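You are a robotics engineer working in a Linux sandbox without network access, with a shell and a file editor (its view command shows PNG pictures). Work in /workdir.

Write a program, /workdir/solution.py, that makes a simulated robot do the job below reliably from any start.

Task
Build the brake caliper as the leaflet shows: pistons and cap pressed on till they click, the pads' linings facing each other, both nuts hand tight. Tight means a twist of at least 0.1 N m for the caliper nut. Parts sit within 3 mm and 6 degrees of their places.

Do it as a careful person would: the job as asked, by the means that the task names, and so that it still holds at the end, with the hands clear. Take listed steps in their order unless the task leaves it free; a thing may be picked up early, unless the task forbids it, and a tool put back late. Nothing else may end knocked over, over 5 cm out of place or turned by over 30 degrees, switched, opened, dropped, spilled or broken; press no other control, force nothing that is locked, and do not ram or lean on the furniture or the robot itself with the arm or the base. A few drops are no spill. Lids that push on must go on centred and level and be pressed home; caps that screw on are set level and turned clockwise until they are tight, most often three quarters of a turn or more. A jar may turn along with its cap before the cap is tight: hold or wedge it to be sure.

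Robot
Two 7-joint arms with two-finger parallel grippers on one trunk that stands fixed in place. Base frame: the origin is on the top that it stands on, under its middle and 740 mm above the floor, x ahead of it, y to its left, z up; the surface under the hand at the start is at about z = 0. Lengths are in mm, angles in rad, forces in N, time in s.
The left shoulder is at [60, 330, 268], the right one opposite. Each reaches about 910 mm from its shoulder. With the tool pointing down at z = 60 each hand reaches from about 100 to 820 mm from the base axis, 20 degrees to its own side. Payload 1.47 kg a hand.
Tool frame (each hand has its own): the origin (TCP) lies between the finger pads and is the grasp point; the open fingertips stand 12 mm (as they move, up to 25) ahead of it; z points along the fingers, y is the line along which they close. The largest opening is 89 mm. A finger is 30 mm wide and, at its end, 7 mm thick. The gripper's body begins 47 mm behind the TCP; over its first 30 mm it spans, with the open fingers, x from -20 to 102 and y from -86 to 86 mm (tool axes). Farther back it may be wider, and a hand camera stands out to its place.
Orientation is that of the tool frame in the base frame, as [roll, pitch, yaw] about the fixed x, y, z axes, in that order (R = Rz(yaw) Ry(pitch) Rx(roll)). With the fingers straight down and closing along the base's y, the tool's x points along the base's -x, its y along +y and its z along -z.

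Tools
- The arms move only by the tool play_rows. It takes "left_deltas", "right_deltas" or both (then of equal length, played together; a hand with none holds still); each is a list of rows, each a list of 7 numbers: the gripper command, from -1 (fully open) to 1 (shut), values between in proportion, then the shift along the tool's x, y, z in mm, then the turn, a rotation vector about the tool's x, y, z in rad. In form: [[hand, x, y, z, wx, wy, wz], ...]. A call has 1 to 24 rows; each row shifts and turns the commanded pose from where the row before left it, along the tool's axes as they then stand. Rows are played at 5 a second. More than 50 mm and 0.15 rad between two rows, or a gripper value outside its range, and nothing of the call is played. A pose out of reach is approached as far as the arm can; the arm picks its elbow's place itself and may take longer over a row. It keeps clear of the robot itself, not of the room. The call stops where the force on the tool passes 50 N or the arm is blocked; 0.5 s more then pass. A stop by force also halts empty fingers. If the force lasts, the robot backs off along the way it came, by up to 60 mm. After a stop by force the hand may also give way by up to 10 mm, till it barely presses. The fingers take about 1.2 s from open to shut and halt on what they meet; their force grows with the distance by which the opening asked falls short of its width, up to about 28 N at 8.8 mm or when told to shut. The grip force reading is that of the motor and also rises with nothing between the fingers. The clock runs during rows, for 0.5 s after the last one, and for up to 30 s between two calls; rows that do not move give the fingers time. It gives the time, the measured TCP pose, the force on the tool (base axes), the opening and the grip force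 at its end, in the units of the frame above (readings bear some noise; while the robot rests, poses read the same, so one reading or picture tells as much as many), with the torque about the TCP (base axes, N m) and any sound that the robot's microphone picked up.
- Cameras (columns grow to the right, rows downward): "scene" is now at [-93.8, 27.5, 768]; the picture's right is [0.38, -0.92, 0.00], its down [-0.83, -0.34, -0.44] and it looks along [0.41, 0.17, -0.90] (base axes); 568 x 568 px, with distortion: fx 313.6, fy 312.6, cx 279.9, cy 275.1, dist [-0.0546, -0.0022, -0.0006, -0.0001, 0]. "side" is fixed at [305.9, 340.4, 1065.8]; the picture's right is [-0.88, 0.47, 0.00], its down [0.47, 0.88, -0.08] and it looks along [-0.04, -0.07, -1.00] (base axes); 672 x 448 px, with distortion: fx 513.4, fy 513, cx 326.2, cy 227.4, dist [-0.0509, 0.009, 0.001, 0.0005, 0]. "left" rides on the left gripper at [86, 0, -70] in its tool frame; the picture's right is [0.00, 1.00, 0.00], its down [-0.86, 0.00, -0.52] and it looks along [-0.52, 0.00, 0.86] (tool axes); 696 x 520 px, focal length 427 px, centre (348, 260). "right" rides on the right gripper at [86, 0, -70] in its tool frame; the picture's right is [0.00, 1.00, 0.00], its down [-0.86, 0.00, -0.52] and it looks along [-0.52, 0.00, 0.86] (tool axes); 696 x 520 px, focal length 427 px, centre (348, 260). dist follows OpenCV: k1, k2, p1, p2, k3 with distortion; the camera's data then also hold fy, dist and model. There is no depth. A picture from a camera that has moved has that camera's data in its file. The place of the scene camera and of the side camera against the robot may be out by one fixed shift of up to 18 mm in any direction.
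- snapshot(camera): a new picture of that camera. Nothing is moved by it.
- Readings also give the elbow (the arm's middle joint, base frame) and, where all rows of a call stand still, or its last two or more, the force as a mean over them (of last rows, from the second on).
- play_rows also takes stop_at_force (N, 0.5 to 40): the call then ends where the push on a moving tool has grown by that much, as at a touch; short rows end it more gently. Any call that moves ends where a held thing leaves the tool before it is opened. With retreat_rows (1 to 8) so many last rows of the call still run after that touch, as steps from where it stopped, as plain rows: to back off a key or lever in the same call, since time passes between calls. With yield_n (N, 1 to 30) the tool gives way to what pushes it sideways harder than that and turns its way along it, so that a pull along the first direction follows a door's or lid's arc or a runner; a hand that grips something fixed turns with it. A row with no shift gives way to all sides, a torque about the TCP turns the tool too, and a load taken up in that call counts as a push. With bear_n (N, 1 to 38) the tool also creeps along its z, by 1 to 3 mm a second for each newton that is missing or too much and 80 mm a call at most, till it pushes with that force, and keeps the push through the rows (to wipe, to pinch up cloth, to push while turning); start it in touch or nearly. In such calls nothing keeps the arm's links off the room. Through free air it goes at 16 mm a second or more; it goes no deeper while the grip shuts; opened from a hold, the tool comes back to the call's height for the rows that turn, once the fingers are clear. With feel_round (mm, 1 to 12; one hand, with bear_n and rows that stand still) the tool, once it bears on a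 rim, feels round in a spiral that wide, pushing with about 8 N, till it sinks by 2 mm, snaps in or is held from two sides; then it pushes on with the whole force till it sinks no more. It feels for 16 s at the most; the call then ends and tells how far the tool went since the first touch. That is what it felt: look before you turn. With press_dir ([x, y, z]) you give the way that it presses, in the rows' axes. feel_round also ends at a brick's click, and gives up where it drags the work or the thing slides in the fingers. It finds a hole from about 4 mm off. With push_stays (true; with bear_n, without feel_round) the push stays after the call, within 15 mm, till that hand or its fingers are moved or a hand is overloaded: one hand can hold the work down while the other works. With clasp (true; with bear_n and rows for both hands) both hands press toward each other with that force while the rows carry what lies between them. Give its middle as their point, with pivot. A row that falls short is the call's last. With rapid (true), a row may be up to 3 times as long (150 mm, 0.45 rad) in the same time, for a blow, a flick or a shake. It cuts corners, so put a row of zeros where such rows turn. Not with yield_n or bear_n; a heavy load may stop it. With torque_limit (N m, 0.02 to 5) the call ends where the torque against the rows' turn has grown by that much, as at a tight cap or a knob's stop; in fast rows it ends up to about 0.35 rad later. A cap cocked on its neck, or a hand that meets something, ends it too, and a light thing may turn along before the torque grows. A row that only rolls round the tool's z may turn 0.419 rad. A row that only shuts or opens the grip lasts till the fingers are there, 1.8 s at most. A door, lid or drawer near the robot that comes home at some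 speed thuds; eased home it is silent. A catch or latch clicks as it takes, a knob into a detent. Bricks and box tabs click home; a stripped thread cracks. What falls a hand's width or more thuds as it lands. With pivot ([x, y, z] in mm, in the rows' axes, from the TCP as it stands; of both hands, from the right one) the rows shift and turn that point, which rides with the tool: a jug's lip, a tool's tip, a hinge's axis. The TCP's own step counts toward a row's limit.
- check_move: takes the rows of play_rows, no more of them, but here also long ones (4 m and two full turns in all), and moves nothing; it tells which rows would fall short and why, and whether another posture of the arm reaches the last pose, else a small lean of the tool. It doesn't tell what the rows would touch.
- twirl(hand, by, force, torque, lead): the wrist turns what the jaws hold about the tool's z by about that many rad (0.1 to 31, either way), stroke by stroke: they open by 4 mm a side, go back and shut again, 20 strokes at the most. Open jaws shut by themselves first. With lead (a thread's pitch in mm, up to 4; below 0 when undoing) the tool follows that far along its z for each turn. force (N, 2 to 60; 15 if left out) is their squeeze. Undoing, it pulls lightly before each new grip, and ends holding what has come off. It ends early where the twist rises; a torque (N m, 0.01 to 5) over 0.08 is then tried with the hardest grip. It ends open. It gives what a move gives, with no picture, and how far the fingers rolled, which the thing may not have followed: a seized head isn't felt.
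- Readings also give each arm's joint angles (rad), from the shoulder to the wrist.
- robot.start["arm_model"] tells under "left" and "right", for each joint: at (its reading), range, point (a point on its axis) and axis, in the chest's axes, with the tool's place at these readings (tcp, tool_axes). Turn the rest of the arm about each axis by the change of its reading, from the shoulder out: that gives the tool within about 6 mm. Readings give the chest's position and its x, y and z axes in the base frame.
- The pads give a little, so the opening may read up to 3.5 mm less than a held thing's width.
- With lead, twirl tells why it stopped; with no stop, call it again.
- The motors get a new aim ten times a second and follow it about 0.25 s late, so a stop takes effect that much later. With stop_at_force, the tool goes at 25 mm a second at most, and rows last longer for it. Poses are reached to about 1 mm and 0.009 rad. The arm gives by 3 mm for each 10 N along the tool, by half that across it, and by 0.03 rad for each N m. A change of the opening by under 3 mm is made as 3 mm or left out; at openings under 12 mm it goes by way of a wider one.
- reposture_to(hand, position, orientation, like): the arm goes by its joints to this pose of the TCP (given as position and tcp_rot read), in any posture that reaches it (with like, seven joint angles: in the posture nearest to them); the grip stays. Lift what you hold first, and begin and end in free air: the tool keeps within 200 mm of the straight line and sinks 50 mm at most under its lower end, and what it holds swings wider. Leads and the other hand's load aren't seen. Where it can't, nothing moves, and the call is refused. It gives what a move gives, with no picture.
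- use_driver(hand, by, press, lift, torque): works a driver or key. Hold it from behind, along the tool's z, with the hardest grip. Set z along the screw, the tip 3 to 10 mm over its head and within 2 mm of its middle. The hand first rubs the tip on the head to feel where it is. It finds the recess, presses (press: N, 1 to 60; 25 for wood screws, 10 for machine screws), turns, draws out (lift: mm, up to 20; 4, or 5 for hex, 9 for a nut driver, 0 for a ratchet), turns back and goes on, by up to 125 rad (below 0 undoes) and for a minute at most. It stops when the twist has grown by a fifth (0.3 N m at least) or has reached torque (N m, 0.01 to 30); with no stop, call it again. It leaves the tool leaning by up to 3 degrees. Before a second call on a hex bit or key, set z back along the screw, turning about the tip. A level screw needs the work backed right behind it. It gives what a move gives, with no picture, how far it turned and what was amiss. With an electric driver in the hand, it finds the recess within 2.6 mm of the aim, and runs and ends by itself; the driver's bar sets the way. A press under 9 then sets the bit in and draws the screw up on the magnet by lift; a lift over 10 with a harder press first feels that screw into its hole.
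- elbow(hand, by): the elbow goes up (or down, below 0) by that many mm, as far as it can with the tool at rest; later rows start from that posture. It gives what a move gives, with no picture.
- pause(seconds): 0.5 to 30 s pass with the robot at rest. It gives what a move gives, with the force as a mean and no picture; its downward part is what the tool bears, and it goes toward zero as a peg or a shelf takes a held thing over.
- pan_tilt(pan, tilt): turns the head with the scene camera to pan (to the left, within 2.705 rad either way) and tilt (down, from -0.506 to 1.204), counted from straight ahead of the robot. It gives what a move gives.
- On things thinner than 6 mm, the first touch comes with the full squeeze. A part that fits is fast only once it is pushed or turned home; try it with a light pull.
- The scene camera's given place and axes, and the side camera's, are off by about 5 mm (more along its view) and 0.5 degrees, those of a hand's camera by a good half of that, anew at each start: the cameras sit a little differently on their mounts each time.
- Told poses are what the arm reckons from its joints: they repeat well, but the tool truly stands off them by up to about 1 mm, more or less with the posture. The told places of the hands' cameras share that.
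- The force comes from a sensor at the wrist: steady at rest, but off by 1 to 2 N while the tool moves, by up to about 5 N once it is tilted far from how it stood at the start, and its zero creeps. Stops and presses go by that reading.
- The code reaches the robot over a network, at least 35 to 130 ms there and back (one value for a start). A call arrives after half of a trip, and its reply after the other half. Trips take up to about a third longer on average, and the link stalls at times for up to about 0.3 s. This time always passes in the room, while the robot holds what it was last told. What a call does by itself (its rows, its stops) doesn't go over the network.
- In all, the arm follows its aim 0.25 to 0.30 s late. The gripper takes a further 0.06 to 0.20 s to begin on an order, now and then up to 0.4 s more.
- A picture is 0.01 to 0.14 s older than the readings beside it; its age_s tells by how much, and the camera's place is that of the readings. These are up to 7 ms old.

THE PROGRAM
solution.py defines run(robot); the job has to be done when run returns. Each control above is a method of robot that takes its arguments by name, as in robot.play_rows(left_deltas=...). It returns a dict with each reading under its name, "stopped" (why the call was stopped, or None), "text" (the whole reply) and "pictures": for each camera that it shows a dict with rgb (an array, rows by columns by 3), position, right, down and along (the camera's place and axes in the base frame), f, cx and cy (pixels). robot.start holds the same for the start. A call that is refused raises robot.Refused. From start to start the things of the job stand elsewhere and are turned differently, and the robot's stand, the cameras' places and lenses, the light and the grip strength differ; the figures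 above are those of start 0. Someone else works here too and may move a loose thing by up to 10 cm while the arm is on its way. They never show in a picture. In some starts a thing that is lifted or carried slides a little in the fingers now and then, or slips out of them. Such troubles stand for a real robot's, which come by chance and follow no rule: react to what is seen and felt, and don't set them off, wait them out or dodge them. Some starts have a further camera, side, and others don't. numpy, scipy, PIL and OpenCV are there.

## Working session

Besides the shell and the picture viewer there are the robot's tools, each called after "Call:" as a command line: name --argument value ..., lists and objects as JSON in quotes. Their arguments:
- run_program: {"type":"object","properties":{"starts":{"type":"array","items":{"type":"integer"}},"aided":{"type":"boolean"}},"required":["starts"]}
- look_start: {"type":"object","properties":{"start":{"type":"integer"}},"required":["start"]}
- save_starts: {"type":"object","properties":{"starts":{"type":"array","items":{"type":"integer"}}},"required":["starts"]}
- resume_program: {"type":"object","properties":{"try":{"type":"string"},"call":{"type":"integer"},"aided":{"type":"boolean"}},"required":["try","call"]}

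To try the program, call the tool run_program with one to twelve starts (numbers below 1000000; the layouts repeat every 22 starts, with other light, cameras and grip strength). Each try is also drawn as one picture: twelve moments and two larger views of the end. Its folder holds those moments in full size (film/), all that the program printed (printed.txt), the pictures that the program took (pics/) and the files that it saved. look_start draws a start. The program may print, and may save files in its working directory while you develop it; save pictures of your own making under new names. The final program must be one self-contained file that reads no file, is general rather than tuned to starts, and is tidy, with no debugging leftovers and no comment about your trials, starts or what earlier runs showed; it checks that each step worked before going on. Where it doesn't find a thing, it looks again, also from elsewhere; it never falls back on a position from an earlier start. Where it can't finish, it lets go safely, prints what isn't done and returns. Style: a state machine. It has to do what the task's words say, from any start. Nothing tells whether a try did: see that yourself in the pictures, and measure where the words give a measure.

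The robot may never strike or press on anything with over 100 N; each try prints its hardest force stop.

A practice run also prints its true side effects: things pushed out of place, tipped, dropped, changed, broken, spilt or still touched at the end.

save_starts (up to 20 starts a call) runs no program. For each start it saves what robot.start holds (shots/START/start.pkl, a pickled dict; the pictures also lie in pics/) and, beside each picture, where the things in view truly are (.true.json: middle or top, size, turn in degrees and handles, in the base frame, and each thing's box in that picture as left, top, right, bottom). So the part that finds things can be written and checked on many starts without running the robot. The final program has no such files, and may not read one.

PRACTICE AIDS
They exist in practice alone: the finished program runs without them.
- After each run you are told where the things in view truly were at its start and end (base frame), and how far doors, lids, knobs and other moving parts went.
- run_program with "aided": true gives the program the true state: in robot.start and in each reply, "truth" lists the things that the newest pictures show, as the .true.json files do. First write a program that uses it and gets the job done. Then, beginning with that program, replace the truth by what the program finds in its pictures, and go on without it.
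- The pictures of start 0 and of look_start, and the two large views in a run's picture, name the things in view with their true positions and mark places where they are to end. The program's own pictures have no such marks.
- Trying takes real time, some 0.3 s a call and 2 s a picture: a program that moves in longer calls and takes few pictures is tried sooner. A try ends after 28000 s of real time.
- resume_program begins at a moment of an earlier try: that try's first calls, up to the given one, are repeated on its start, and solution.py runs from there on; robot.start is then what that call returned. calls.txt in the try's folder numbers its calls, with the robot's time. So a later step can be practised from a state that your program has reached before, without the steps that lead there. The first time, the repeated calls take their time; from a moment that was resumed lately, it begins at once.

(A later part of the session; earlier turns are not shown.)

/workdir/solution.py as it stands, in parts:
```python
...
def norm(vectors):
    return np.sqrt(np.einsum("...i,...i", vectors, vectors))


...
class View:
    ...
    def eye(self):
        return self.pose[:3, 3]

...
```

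Call:
run_program --starts '[476,477,478,479,480,481,482,483,484,485]'

```text
start 476: the program ran to its end; ended at 1146 s after 519 calls; force stops 0; side effects: none; picture: runs/057_start476/film.png
truly, at the start (base frame, mm): caliper body middle [314.0, 103.0, 60.0], turned -12.0 degrees; pad pin middle [275.0, 290.0, 32.0], turned -90.0 degrees; brake pad middle [371.0, 390.0, 23.0], turned -90.0 degrees; pad pin middle [275.0, 250.0, 32.0], turned -90.0 degrees; brake pad middle [371.0, 280.0, 23.0], turned 90.0 degrees; outer caliper half middle [237.0, -196.0, 27.0], turned 143.0 degrees; brake piston middle [275.0, 410.0, 20.0], turned -90.0 degrees; caliper nut middle [321.0, -220.0, 10.0], turned -88.0 degrees; brake piston middle [275.0, 347.0, 20.0], turned -90.0 degrees; caliper nut middle [274.0, -29.0, 15.0], turned 147.0 degrees; bleed nipple cap middle [412.0, -197.0, 16.0], turned 72.0 degrees; brake caliper leaflet middle [555.0, 216.0, 133.0], turned -91.0 degrees; caliper parts board middle [325.0, -116.0, 9.0], turned -91.0 degrees; orange t-shirt middle [567.0, -147.0, 44.0], its own corners (two of the hem, then the upper outer ends) [[473.0, -156.0, 4.0], [577.0, -128.0, 2.0], [486.0, -276.0, 12.0], [498.0, -88.0, 1.0]], the middle of its top edge [677.0, -180.0, 5.0], 12% lying open; brake pad board middle [325.0, 335.0, 12.0], turned -90.0 degrees
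truly, at the end (base frame, mm): caliper body middle [314.0, 102.0, 60.0], turned -12.0 degrees; pad pin middle [293.0, 128.0, 61.0], turned -159.0 degrees; brake pad middle [314.0, 104.0, 65.0], turned -12.0 degrees; pad pin middle [343.0, 117.0, 61.0], turned -45.0 degrees; brake pad middle [314.0, 104.0, 74.0], turned 168.0 degrees; outer caliper half middle [315.0, 103.0, 102.0], turned 168.0 degrees; brake piston middle [295.0, 100.0, 49.0], turned 37.0 degrees; caliper nut middle [258.0, 114.0, 112.0], turned 36.0 degrees; brake piston middle [331.0, 93.0, 49.0], turned 23.0 degrees; caliper nut middle [370.0, 91.0, 112.0], turned 157.0 degrees; bleed nipple cap middle [314.0, 103.0, 119.0], turned 110.0 degrees; caliper parts board middle [325.0, -116.0, 9.0], turned -91.0 degrees; orange t-shirt middle [567.0, -147.0, 44.0], its own corners (two of the hem, then the upper outer ends) [[473.0, -156.0, 4.0], [577.0, -128.0, 2.0], [486.0, -276.0, 12.0], [498.0, -88.0, 1.0]], the middle of its top edge [677.0, -180.0, 5.0], 12% lying open
The caliper is built.

start 477: the program ran to its end; ended at 1152 s after 533 calls; force stops 0; side effects: none; picture: runs/057_start477/film.png
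truly, at the start (base frame, mm): caliper body middle [255.0, 225.0, 60.0], turned -180.0 degrees; pad pin middle [175.0, 379.0, 32.0], turned -91.0 degrees; brake pad middle [273.0, 477.0, 23.0], turned -91.0 degrees; pad pin middle [174.0, 339.0, 32.0], turned -91.0 degrees; brake pad middle [271.0, 367.0, 23.0], turned 89.0 degrees; outer caliper half middle [254.0, 23.0, 36.0], turned -103.0 degrees; brake piston middle [177.0, 498.0, 20.0], turned -91.0 degrees; caliper nut middle [186.0, -117.0, 6.0], turned 102.0 degrees; brake piston middle [176.0, 436.0, 20.0], turned -91.0 degrees; caliper nut middle [131.0, -119.0, 6.0], turned -74.0 degrees; bleed nipple cap middle [186.0, 21.0, 16.0], turned -131.0 degrees; orange t-shirt middle [467.0, -48.0, 44.0], its own corners (two of the hem, then the upper outer ends) [[373.0, -56.0, 4.0], [477.0, -29.0, 2.0], [386.0, -177.0, 12.0], [398.0, 12.0, 1.0]], the middle of its top edge [577.0, -80.0, 5.0], 12% lying open; brake caliper leaflet middle [508.0, 287.0, 133.0], turned -90.0 degrees; caliper parts board middle [215.0, 32.0, 9.0], turned -103.0 degrees; brake pad board middle [226.0, 423.0, 12.0], turned -91.0 degrees
truly, at the end (base frame, mm): caliper body middle [255.0, 225.0, 60.0], turned -180.0 degrees; pad pin middle [228.0, 205.0, 61.0], turned -150.0 degrees; brake pad middle [255.0, 223.0, 65.0], turned -180.0 degrees; pad pin middle [281.0, 205.0, 61.0], turned -162.0 degrees; brake pad middle [255.0, 223.0, 74.0], turned 1.0 degrees; outer caliper half middle [255.0, 225.0, 102.0], turned 0.0 degrees; brake piston middle [273.0, 231.0, 49.0], turned 167.0 degrees; caliper nut middle [198.0, 225.0, 112.0], turned 140.0 degrees; brake piston middle [236.0, 231.0, 49.0], turned -104.0 degrees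; caliper nut middle [312.0, 225.0, 112.0], turned -71.0 degrees; bleed nipple cap middle [255.0, 225.0, 119.0], turned -79.0 degrees; orange t-shirt middle [467.0, -48.0, 44.0], its own corners (two of the hem, then the upper outer ends) [[373.0, -56.0, 4.0], [477.0, -29.0, 2.0], [386.0, -177.0, 12.0], [398.0, 12.0, 1.0]], the middle of its top edge [577.0, -80.0, 5.0], 12% lying open
The caliper is built.

start 478: the program ran to its end; ended at 1354 s after 604 calls; force stops 0; side effects: none; picture: runs/057_start478/film.png
truly, at the start (base frame, mm): caliper body middle [232.0, 203.0, 60.0], turned -48.0 degrees; pad pin middle [175.0, 390.0, 32.0], turned -90.0 degrees; brake pad middle [271.0, 490.0, 23.0], turned -90.0 degrees; pad pin middle [175.0, 350.0, 32.0], turned -90.0 degrees; brake pad middle [271.0, 380.0, 23.0], turned 90.0 degrees; outer caliper half middle [225.0, 47.0, 32.0], turned 172.0 degrees; brake piston middle [175.0, 510.0, 20.0], turned -90.0 degrees; caliper nut middle [332.0, 6.0, 8.0], turned 80.0 degrees; brake piston middle [175.0, 447.0, 20.0], turned -90.0 degrees; caliper nut middle [143.0, -95.0, 15.0], turned -40.0 degrees; bleed nipple cap middle [201.0, -63.0, 16.0], turned 111.0 degrees; orange t-shirt middle [467.0, -48.0, 44.0], its own corners (two of the hem, then the upper outer ends) [[373.0, -56.0, 4.0], [477.0, -29.0, 2.0], [386.0, -177.0, 12.0], [398.0, 12.0, 1.0]], the middle of its top edge [577.0, -80.0, 5.0], 12% lying open; caliper parts board middle [225.0, -15.0, 9.0], turned -90.0 degrees; brake caliper leaflet middle [463.0, 349.0, 133.0], turned -88.0 degrees
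truly, at the end (base frame, mm): caliper body middle [232.0, 203.0, 60.0], turned -48.0 degrees; pad pin middle [265.0, 197.0, 61.0], turned 138.0 degrees; brake pad middle [234.0, 204.0, 65.0], turned -48.0 degrees; pad pin middle [229.0, 236.0, 61.0], turned -51.0 degrees; brake pad middle [234.0, 204.0, 74.0], turned 132.0 degrees; outer caliper half middle [232.0, 203.0, 102.0], turned 132.0 degrees; brake piston middle [240.0, 185.0, 49.0], turned 163.0 degrees; caliper nut middle [194.0, 245.0, 112.0], turned 151.0 degrees; brake piston middle [215.0, 213.0, 49.0], turned -162.0 degrees; caliper nut middle [270.0, 161.0, 112.0], turned -45.0 degrees; bleed nipple cap middle [232.0, 203.0, 119.0], turned 122.0 degrees; orange t-shirt middle [467.0, -48.0, 44.0], its own corners (two of the hem, then the upper outer ends) [[373.0, -56.0, 4.0], [477.0, -29.0, 2.0], [386.0, -177.0, 12.0], [398.0, 12.0, 1.0]], the middle of its top edge [577.0, -80.0, 5.0], 12% lying open
The caliper is built.

start 479: the program ran to its end; ended at 1694 s after 777 calls; force stops 0; side effects: none; picture: runs/057_start479/film.png
truly, at the start (base frame, mm): caliper body middle [201.0, -48.0, 60.0], turned 101.0 degrees; pad pin middle [225.0, 140.0, 32.0], turned -90.0 degrees; brake pad middle [321.0, 240.0, 23.0], turned -90.0 degrees; pad pin middle [225.0, 100.0, 32.0], turned -90.0 degrees; brake pad middle [321.0, 130.0, 23.0], turned 90.0 degrees; outer caliper half middle [337.0, -257.0, 33.0], turned -172.0 degrees; brake piston middle [225.0, 260.0, 20.0], turned -90.0 degrees; caliper nut middle [210.0, -160.0, 8.0], turned 97.0 degrees; brake piston middle [225.0, 197.0, 20.0], turned -90.0 degrees; caliper nut middle [261.0, -353.0, 15.0],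 turned 109.0 degrees; bleed nipple cap middle [235.0, -225.0, 16.0], turned -20.0 degrees; brake caliper leaflet middle [539.0, 109.0, 133.0], turned -83.0 degrees; brake pad board middle [275.0, 185.0, 12.0], turned -90.0 degrees; orange t-shirt middle [517.0, -297.0, 44.0], its own corners (two of the hem, then the upper outer ends) [[423.0, -306.0, 4.0], [527.0, -278.0, 2.0], [436.0, -426.0, 12.0], [448.0, -238.0, 1.0]], the middle of its top edge [627.0, -330.0, 5.0], 12% lying open; caliper parts board middle [275.0, -265.0, 9.0], turned -90.0 degrees
truly, at the end (base frame, mm): caliper body middle [200.0, -48.0, 60.0], turned 101.0 degrees; pad pin middle [175.0, -27.0, 61.0], turned -47.0 degrees; brake pad middle [198.0, -49.0, 65.0], turned 101.0 degrees; pad pin middle [185.0, -77.0, 61.0], turned -134.0 degrees; brake pad middle [198.0, -49.0, 74.0], turned -79.0 degrees; outer caliper half middle [199.0, -47.0, 102.0], turned -79.0 degrees; brake piston middle [202.0, -29.0, 49.0], turned -136.0 degrees; caliper nut middle [211.0, -104.0, 112.0], turned -16.0 degrees; brake piston middle [210.0, -65.0, 49.0], turned -49.0 degrees; caliper nut middle [189.0, 8.0, 112.0], turned 76.0 degrees; bleed nipple cap middle [199.0, -48.0, 119.0], turned 5.0 degrees; orange t-shirt middle [517.0, -297.0, 44.0], its own corners (two of the hem, then the upper outer ends) [[423.0, -306.0, 4.0], [527.0, -278.0, 2.0], [436.0, -426.0, 12.0], [448.0, -238.0, 1.0]], the middle of its top edge [627.0, -330.0, 5.0], 12% lying open; caliper parts board middle [275.0, -265.0, 9.0], turned -90.0 degrees
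Setback: the nut is not where it was
Setback: the nut is not where it was
The caliper is built.

start 480: the program ran to its end; ended at 2164 s after 994 calls; force stops 0; side effects: none; picture: runs/057_start480/film.png
truly, at the start (base frame, mm): caliper body middle [222.0, 13.0, 60.0], turned -170.0 degrees; pad pin middle [175.0, 190.0, 32.0], turned -90.0 degrees; brake pad middle [271.0, 290.0, 23.0], turned -90.0 degrees; pad pin middle [175.0, 150.0, 32.0], turned -90.0 degrees; brake pad middle [271.0, 180.0, 23.0], turned 90.0 degrees; outer caliper half middle [276.0, -261.0, 33.0], turned 158.0 degrees; brake piston middle [175.0, 310.0, 20.0], turned -90.0 degrees; caliper nut middle [168.0, -303.0, 15.0], turned 58.0 degrees; brake piston middle [175.0, 247.0, 20.0], turned -90.0 degrees; caliper nut middle [117.0, -174.0, 8.0], turned 72.0 degrees; bleed nipple cap middle [133.0, -205.0, 16.0], turned 98.0 degrees; brake caliper leaflet middle [485.0, 114.0, 133.0], turned -78.0 degrees; orange t-shirt middle [467.0, -247.0, 44.0], its own corners (two of the hem, then the upper outer ends) [[373.0, -256.0, 4.0], [477.0, -228.0, 2.0], [386.0, -376.0, 12.0], [398.0, -188.0, 1.0]], the middle of its top edge [577.0, -280.0, 5.0], 12% lying open; brake pad board middle [225.0, 235.0, 12.0], turned -90.0 degrees; caliper parts board middle [218.0, -209.0, 9.0], turned -90.0 degrees
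truly, at the end (base frame, mm): caliper body middle [222.0, 14.0, 60.0], turned -170.0 degrees; pad pin middle [200.0, -11.0, 61.0], turned 172.0 degrees; brake pad middle [223.0, 12.0, 65.0], turned -170.0 degrees; pad pin middle [251.0, -2.0, 61.0], turned -125.0 degrees; brake pad middle [223.0, 11.0, 74.0], turned 11.0 degrees; outer caliper half middle [221.0, 13.0, 102.0], turned -170.0 degrees; brake piston middle [203.0, 16.0, 49.0], turned 128.0 degrees; caliper nut middle [278.0, 24.0, 112.0], turned -121.0 degrees; brake piston middle [239.0, 23.0, 49.0], turned -5.0 degrees; caliper nut middle [166.0, 3.0, 112.0], turned 133.0 degrees; bleed nipple cap middle [221.0, 13.0, 119.0], turned 5.0 degrees; orange t-shirt middle [467.0, -247.0, 44.0], its own corners (two of the hem, then the upper outer ends) [[373.0, -256.0, 4.0], [477.0, -228.0, 2.0], [386.0, -376.0, 12.0], [398.0, -188.0, 1.0]], the middle of its top edge [577.0, -280.0, 5.0], 12% lying open; caliper parts board middle [218.0, -209.0, 9.0], turned -90.0 degrees
Setback: the pin slipped out of the fingers
Setback: the pin slipped out of the fingers
Setback: the pin is not where it was
Setback: the nut slipped out of the fingers
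The caliper is built.

start 481: the program ran to its end; ended at 1263 s after 587 calls; force stops 0; side effects: none; picture: runs/057_start481/film.png
truly, at the start (base frame, mm): caliper body middle [268.0, 41.0, 60.0], turned 37.0 degrees; pad pin middle [227.0, 250.0, 32.0], turned -89.0 degrees; brake pad middle [322.0, 352.0, 23.0], turned -89.0 degrees; pad pin middle [228.0, 211.0, 32.0], turned -89.0 degrees; brake pad middle [324.0, 242.0, 23.0], turned 91.0 degrees; outer caliper half middle [341.0, -285.0, 28.0], turned -112.0 degrees; caliper nut middle [241.0, -205.0, 15.0], turned -44.0 degrees; brake piston middle [266.0, 202.0, 20.0], turned -92.0 degrees; caliper nut middle [210.0, -144.0, 15.0], turned -98.0 degrees; bleed nipple cap middle [219.0, -264.0, 16.0], turned -2.0 degrees; brake caliper leaflet middle [522.0, 191.0, 133.0], turned -94.0 degrees; brake pad board middle [277.0, 296.0, 12.0], turned -89.0 degrees; orange t-shirt middle [517.0, -198.0, 44.0], its own corners (two of the hem, then the upper outer ends) [[423.0, -206.0, 4.0], [527.0, -179.0, 2.0], [436.0, -327.0, 12.0], [448.0, -138.0, 1.0]], the middle of its top edge [627.0, -230.0, 5.0], 12% lying open; caliper parts board middle [288.0, -186.0, 9.0], turned -95.0 degrees
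truly, at the end (base frame, mm): caliper body middle [268.0, 41.0, 60.0], turned 37.0 degrees; pad pin middle [277.0, 73.0, 61.0], turned -42.0 degrees; brake pad middle [267.0, 43.0, 65.0], turned 37.0 degrees; pad pin middle [235.0, 42.0, 61.0], turned -28.0 degrees; brake pad middle [267.0, 43.0, 74.0], turned -143.0 degrees; outer caliper half middle [268.0, 40.0, 102.0], turned 37.0 degrees; caliper nut middle [313.0, 75.0, 112.0], turned -21.0 degrees; brake piston middle [257.0, 25.0, 49.0], turned -43.0 degrees; caliper nut middle [223.0, 7.0, 112.0], turned -94.0 degrees; bleed nipple cap middle [269.0, 40.0, 119.0], turned 4.0 degrees; orange t-shirt middle [517.0, -198.0, 44.0], its own corners (two of the hem, then the upper outer ends) [[423.0, -206.0, 4.0], [527.0, -179.0, 2.0], [436.0, -327.0, 12.0], [448.0, -138.0, 1.0]], the middle of its top edge [627.0, -230.0, 5.0], 12% lying open; caliper parts board middle [288.0, -186.0, 9.0], turned -95.0 degrees
Setback: the pad with its lining down slipped out of the fingers
The caliper is built.

start 482: the program ran to its end; ended at 1391 s after 657 calls; force stops 0; side effects: none; picture: runs/057_start482/film.png
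truly, at the start (base frame, mm): caliper body middle [176.0, 15.0, 60.0], turned -86.0 degrees; pad pin middle [175.0, 190.0, 32.0], turned -90.0 degrees; brake pad middle [271.0, 290.0, 23.0], turned -90.0 degrees; pad pin middle [175.0, 150.0, 32.0], turned -90.0 degrees; brake pad middle [271.0, 180.0, 23.0], turned 90.0 degrees; outer caliper half middle [259.0, -280.0, 34.0], turned -155.0 degrees; brake piston middle [175.0, 310.0, 20.0], turned -90.0 degrees; caliper nut middle [153.0, -226.0, 15.0], turned 2.0 degrees; brake piston middle [144.0, 228.0, 20.0], turned 24.0 degrees; caliper nut middle [179.0, -135.0, 15.0], turned -18.0 degrees; bleed nipple cap middle [161.0, -178.0, 16.0], turned -41.0 degrees; brake caliper leaflet middle [483.0, 75.0, 133.0], turned -87.0 degrees; orange t-shirt middle [467.0, -248.0, 44.0], its own corners (two of the hem, then the upper outer ends) [[373.0, -256.0, 4.0], [477.0, -229.0, 2.0], [386.0, -377.0, 12.0], [398.0, -188.0, 1.0]], the middle of its top edge [577.0, -280.0, 5.0], 12% lying open; brake pad board middle [225.0, 235.0, 12.0], turned -90.0 degrees
truly, at the end (base frame, mm): caliper body middle [176.0, 15.0, 60.0], turned -86.0 degrees; pad pin middle [198.0, -10.0, 61.0], turned -90.0 degrees; brake pad middle [179.0, 15.0, 65.0], turned -86.0 degrees; pad pin middle [195.0, 42.0, 61.0], turned -64.0 degrees; brake pad middle [178.0, 16.0, 74.0], turned 94.0 degrees; outer caliper half middle [177.0, 14.0, 102.0], turned 93.0 degrees; brake piston middle [172.0, -4.0, 49.0], turned -169.0 degrees; caliper nut middle [173.0, 72.0, 112.0], turned -127.0 degrees; brake piston middle [169.0, 33.0, 49.0], turned 136.0 degrees; caliper nut middle [180.0, -42.0, 112.0], turned -38.0 degrees; bleed nipple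 cap middle [177.0, 15.0, 119.0], turned -150.0 degrees; orange t-shirt middle [467.0, -248.0, 44.0], its own corners (two of the hem, then the upper outer ends) [[373.0, -256.0, 4.0], [477.0, -229.0, 2.0], [386.0, -377.0, 12.0], [398.0, -188.0, 1.0]], the middle of its top edge [577.0, -280.0, 5.0], 12% lying open; caliper parts board middle [239.0, -232.0, 9.0], turned -99.0 degrees
Setback: the cap is not in its seat
The caliper is built.

start 483: the program ran to its end; ended at 1516 s after 645 calls; force stops 0; side effects: none; picture: runs/057_start483/film.png
truly, at the start (base frame, mm): caliper body middle [183.0, 203.0, 60.0], turned 95.0 degrees; pad pin middle [175.0, 390.0, 32.0], turned -90.0 degrees; brake pad middle [271.0, 490.0, 23.0], turned -90.0 degrees; brake pad middle [271.0, 380.0, 23.0], turned 90.0 degrees; outer caliper half middle [264.0, 54.0, 27.0], turned -10.0 degrees; brake piston middle [175.0, 510.0, 20.0], turned -90.0 degrees; caliper nut middle [136.0, 45.0, 15.0], turned 44.0 degrees; brake piston middle [175.0, 447.0, 20.0], turned -90.0 degrees; caliper nut middle [214.0, -59.0, 15.0], turned 76.0 degrees; bleed nipple cap middle [159.0, -118.0, 7.0], turned 113.0 degrees; orange t-shirt middle [467.0, -48.0, 44.0], its own corners (two of the hem, then the upper outer ends) [[373.0, -56.0, 4.0], [477.0, -29.0, 2.0], [386.0, -177.0, 12.0], [398.0, 12.0, 1.0]], the middle of its top edge [577.0, -80.0, 5.0], 12% lying open; caliper parts board middle [225.0, -15.0, 9.0], turned -90.0 degrees; brake caliper leaflet middle [464.0, 357.0, 133.0], turned -81.0 degrees
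truly, at the end (base frame, mm): caliper body middle [183.0, 203.0, 60.0], turned 95.0 degrees; pad pin middle [161.0, 227.0, 61.0], turned 171.0 degrees; brake pad middle [181.0, 203.0, 65.0], turned 95.0 degrees; brake pad middle [181.0, 203.0, 74.0], turned -85.0 degrees; outer caliper half middle [183.0, 204.0, 102.0], turned -86.0 degrees; brake piston middle [188.0, 222.0, 49.0], turned 132.0 degrees; caliper nut middle [188.0, 146.0, 112.0], turned 37.0 degrees; brake piston middle [191.0, 185.0, 49.0], turned 150.0 degrees; caliper nut middle [179.0, 260.0, 112.0], turned 69.0 degrees; bleed nipple cap middle [183.0, 203.0, 119.0], turned 160.0 degrees; orange t-shirt middle [467.0, -48.0, 44.0], its own corners (two of the hem, then the upper outer ends) [[373.0, -56.0, 4.0], [477.0, -29.0, 2.0], [386.0, -177.0, 12.0], [398.0, 12.0, 1.0]], the middle of its top edge [577.0, -80.0, 5.0], 12% lying open
The caliper is built.

start 484: the program ran to its end; ended at 1361 s after 619 calls; force stops 0; side effects: none; picture: runs/057_start484/film.png
truly, at the start (base frame, mm): caliper body middle [264.0, 190.0, 60.0], turned 180.0 degrees; pad pin middle [172.0, 382.0, 32.0], turned -95.0 degrees; brake pad middle [276.0, 474.0, 23.0], turned -95.0 degrees; brake pad middle [267.0, 364.0, 23.0], turned 85.0 degrees; outer caliper half middle [206.0, 65.0, 30.0], turned 12.0 degrees; brake piston middle [182.0, 502.0, 20.0], turned -95.0 degrees; caliper nut middle [168.0, -97.0, 15.0], turned 120.0 degrees; brake piston middle [177.0, 439.0, 20.0], turned -95.0 degrees; caliper nut middle [139.0, -24.0, 8.0], turned 58.0 degrees; bleed nipple cap middle [222.0, -85.0, 16.0], turned 9.0 degrees; orange t-shirt middle [467.0, -48.0, 44.0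], its own corners (two of the hem, then the upper outer ends) [[373.0, -56.0, 4.0], [477.0, -29.0, 2.0], [386.0, -177.0, 12.0], [398.0, 12.0, 1.0]], the middle of its top edge [577.0, -80.0, 5.0], 12% lying open; brake caliper leaflet middle [503.0, 331.0, 133.0], turned -95.0 degrees; caliper parts board middle [242.0, -28.0, 9.0], turned -107.0 degrees
truly, at the end (base frame, mm): caliper body middle [264.0, 190.0, 60.0], turned 180.0 degrees; brake pad middle [264.0, 189.0, 65.0], turned 180.0 degrees; brake pad middle [264.0, 188.0, 74.0], turned 0.0 degrees; outer caliper half middle [264.0, 190.0, 102.0], turned 0.0 degrees; brake piston middle [246.0, 196.0, 49.0], turned -14.0 degrees; caliper nut middle [207.0, 190.0, 112.0], turned 109.0 degrees; brake piston middle [283.0, 196.0, 49.0], turned -166.0 degrees; caliper nut middle [321.0, 190.0, 112.0], turned 79.0 degrees; bleed nipple cap middle [264.0, 190.0, 119.0], turned 23.0 degrees; orange t-shirt middle [467.0, -48.0, 44.0], its own corners (two of the hem, then the upper outer ends) [[373.0, -56.0, 4.0], [477.0, -29.0, 2.0], [386.0, -177.0, 12.0], [398.0, 12.0, 1.0]], the middle of its top edge [577.0, -80.0, 5.0], 12% lying open
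Setback: the piston is not where it was
The caliper is built.

start 485: the program ran to its end; ended at 2079 s after 953 calls; force stops 0; side effects: none; picture: runs/057_start485/film.png
truly, at the start (base frame, mm): caliper body middle [212.0, 223.0, 60.0], turned -178.0 degrees; pad pin middle [178.0, 402.0, 32.0], turned -91.0 degrees; brake pad middle [276.0, 500.0, 23.0], turned -91.0 degrees; brake pad middle [274.0, 390.0, 23.0], turned 89.0 degrees; outer caliper half middle [323.0, 61.0, 24.0], turned -82.0 degrees; brake piston middle [180.0, 522.0, 20.0], turned -91.0 degrees; caliper nut middle [164.0, 2.0, 15.0], turned 85.0 degrees; brake piston middle [179.0, 459.0, 20.0], turned -91.0 degrees; caliper nut middle [224.0, -62.0, 15.0], turned -141.0 degrees; bleed nipple cap middle [203.0, 11.0, 16.0], turned 91.0 degrees; orange t-shirt middle [467.0, -47.0, 44.0], its own corners (two of the hem, then the upper outer ends) [[373.0, -56.0, 4.0], [477.0, -28.0, 2.0], [386.0, -176.0, 12.0], [398.0, 12.0, 1.0]], the middle of its top edge [577.0, -80.0, 5.0], 12% lying open; caliper parts board middle [222.0, -4.0, 9.0], turned -87.0 degrees; brake caliper leaflet middle [503.0, 342.0, 133.0], turned -91.0 degrees
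truly, at the end (base frame, mm): caliper body middle [212.0, 223.0, 60.0], turned -178.0 degrees; pad pin middle [187.0, 201.0, 61.0], turned -147.0 degrees; brake pad middle [213.0, 220.0, 65.0], turned -178.0 degrees; brake pad middle [212.0, 220.0, 74.0], turned 2.0 degrees; outer caliper half middle [212.0, 222.0, 102.0], turned 1.0 degrees; brake piston middle [193.0, 228.0, 49.0], turned -14.0 degrees; caliper nut middle [155.0, 221.0, 112.0], turned 156.0 degrees; brake piston middle [230.0, 229.0, 49.0], turned -134.0 degrees; caliper nut middle [269.0, 225.0, 112.0], turned -129.0 degrees; bleed nipple cap middle [212.0, 222.0, 119.0], turned 104.0 degrees; orange t-shirt middle [467.0, -47.0, 44.0], its own corners (two of the hem, then the upper outer ends) [[373.0, -56.0, 4.0], [477.0, -28.0, 2.0], [386.0, -176.0, 12.0], [398.0, 12.0, 1.0]], the middle of its top edge [577.0, -80.0, 5.0], 12% lying open
Setback: the pad with its lining down slipped out of the fingers
Setback: the pad with its lining down slipped out of the fingers
Setback: the fingers missed the pad with its lining down
Setback: the pad with its lining down slipped out of the fingers
Setback: the nut slipped out of the fingers
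The caliper is built.
```

```bash
cd /workdir; cmp solution.py runs/057_start485/solution.py && echo same; python3 - <<'E'
from PIL import Image, ImageDraw
import glob, json, os, numpy as np
B={476:(314,103,-12),477:(255,225,180),478:(232,203,-48),479:(200,-48,101),480:(222,14,-170),481:(268,41,37),482:(176,15,-86),483:(183,203,95),484:(264,190,180),485:(212,223,-178)}
T=[(-26,20.5,60.5),(0,2,64.5),(0,2,73.5),(0,0,119)]
S=200; m=Image.new('RGB',(S*8,S*5))
for k,(s,(x,y,a)) in enumerate(B.items()):
    a=np.radians(a); R=np.array([[np.cos(a),-np.sin(a),0],[np.sin(a),np.cos(a),0],[0,0,1]])
    fs=sorted(glob.glob(f'runs/057_start{s}/pics/*_[lr]*.json'),key=lambda f:int(os.path.basename(f).split('_')[0])); C=[json.load(open(f)) for f in fs]
    def meet(i):
        A=np.zeros((3,3)); b=np.zeros(3); Ps=[]
        for c in C[i:i+2]:
            d=np.array(c['along']); P=np.eye(3)-np.outer(d,d); Ps.append((P,np.array(c['position'])))
        return Ps
    last=0
    for j,t in enumerate(T):
        p=R@t+(x,y,0)
        def err(i): return sum(min(np.linalg.norm(np.array(c['position'])+D*np.array(c['along'])-p) for D in (170,220,280)) for c in C[i:i+2])
        cand=[i for i in range(last,len(C)-1) if err(i)<17] or [min(range(last,len(C)-1),key=err)]
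        i=cand[-1] if j==3 else cand[0]; last=i+2; c=C[i]
        v=np.array((x,y,t[2]))-c['position']; z=v@c['along']; u=np.array([v@c['right'],v@c['down']])/z*427+(348,260); r=(50 if j<3 else 72)*427/z
        im=Image.open(fs[i][:-5]+'.png').convert('RGB').crop((*(u-r).astype(int),*(u+r).astype(int))).resize((S,S),Image.LANCZOS).point(lambda q:255*(q/255)**.7)
        ImageDraw.Draw(im).text((3,3),f'{s}:{os.path.basename(fs[i]).split("_")[0]}',fill='yellow'); m.paste(im,((k%2*4+j)*S,k//2*S))
m.save('v/fin_d.png')
fs=sorted(glob.glob('runs/057_start482/pics/*_[lr]*.png'),key=lambda f:int(os.path.basename(f).split('_')[0]))[-30:]
m=Image.new('RGB',(6*266,5*199))
for i,f in enumerate(fs):
    im=Image.open(f).convert('RGB').crop((148,130,548,430)).resize((266,199)); ImageDraw.Draw(im).text((3,3),os.path.basename(f),fill='yellow'); m.paste(im,(i%6*266,i//6*199))
m.save('v/fin_e.png')
E
```

```text
same
```

View /workdir/v/fin_d.png

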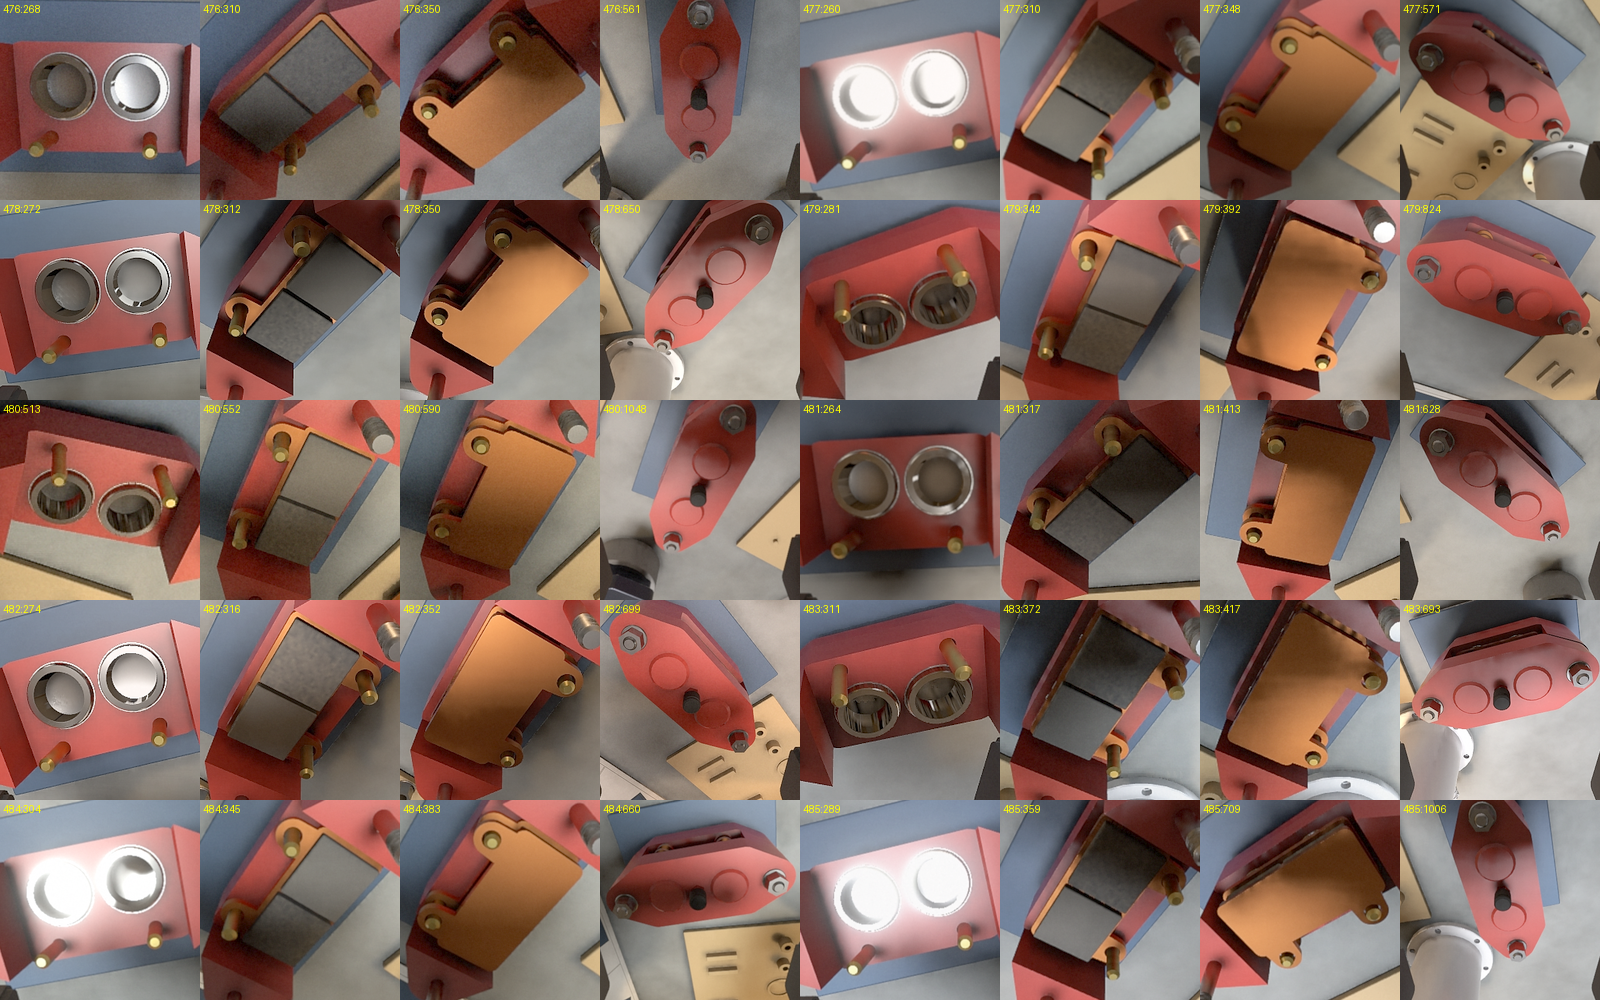

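View /workdir/v/fin_e.png

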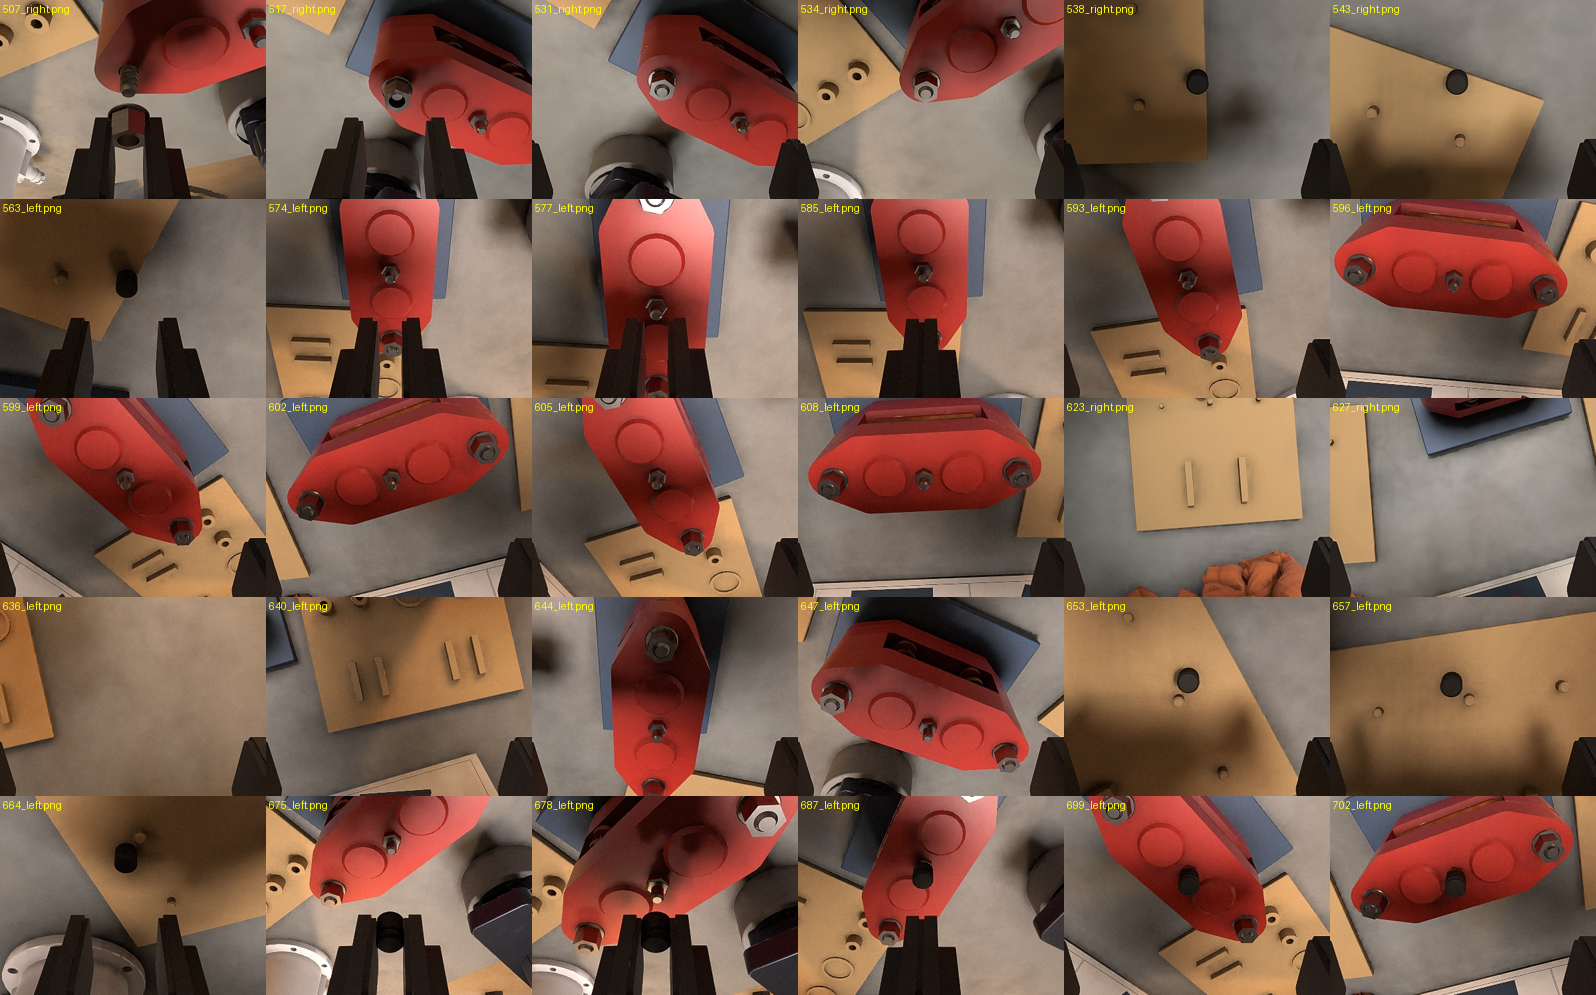

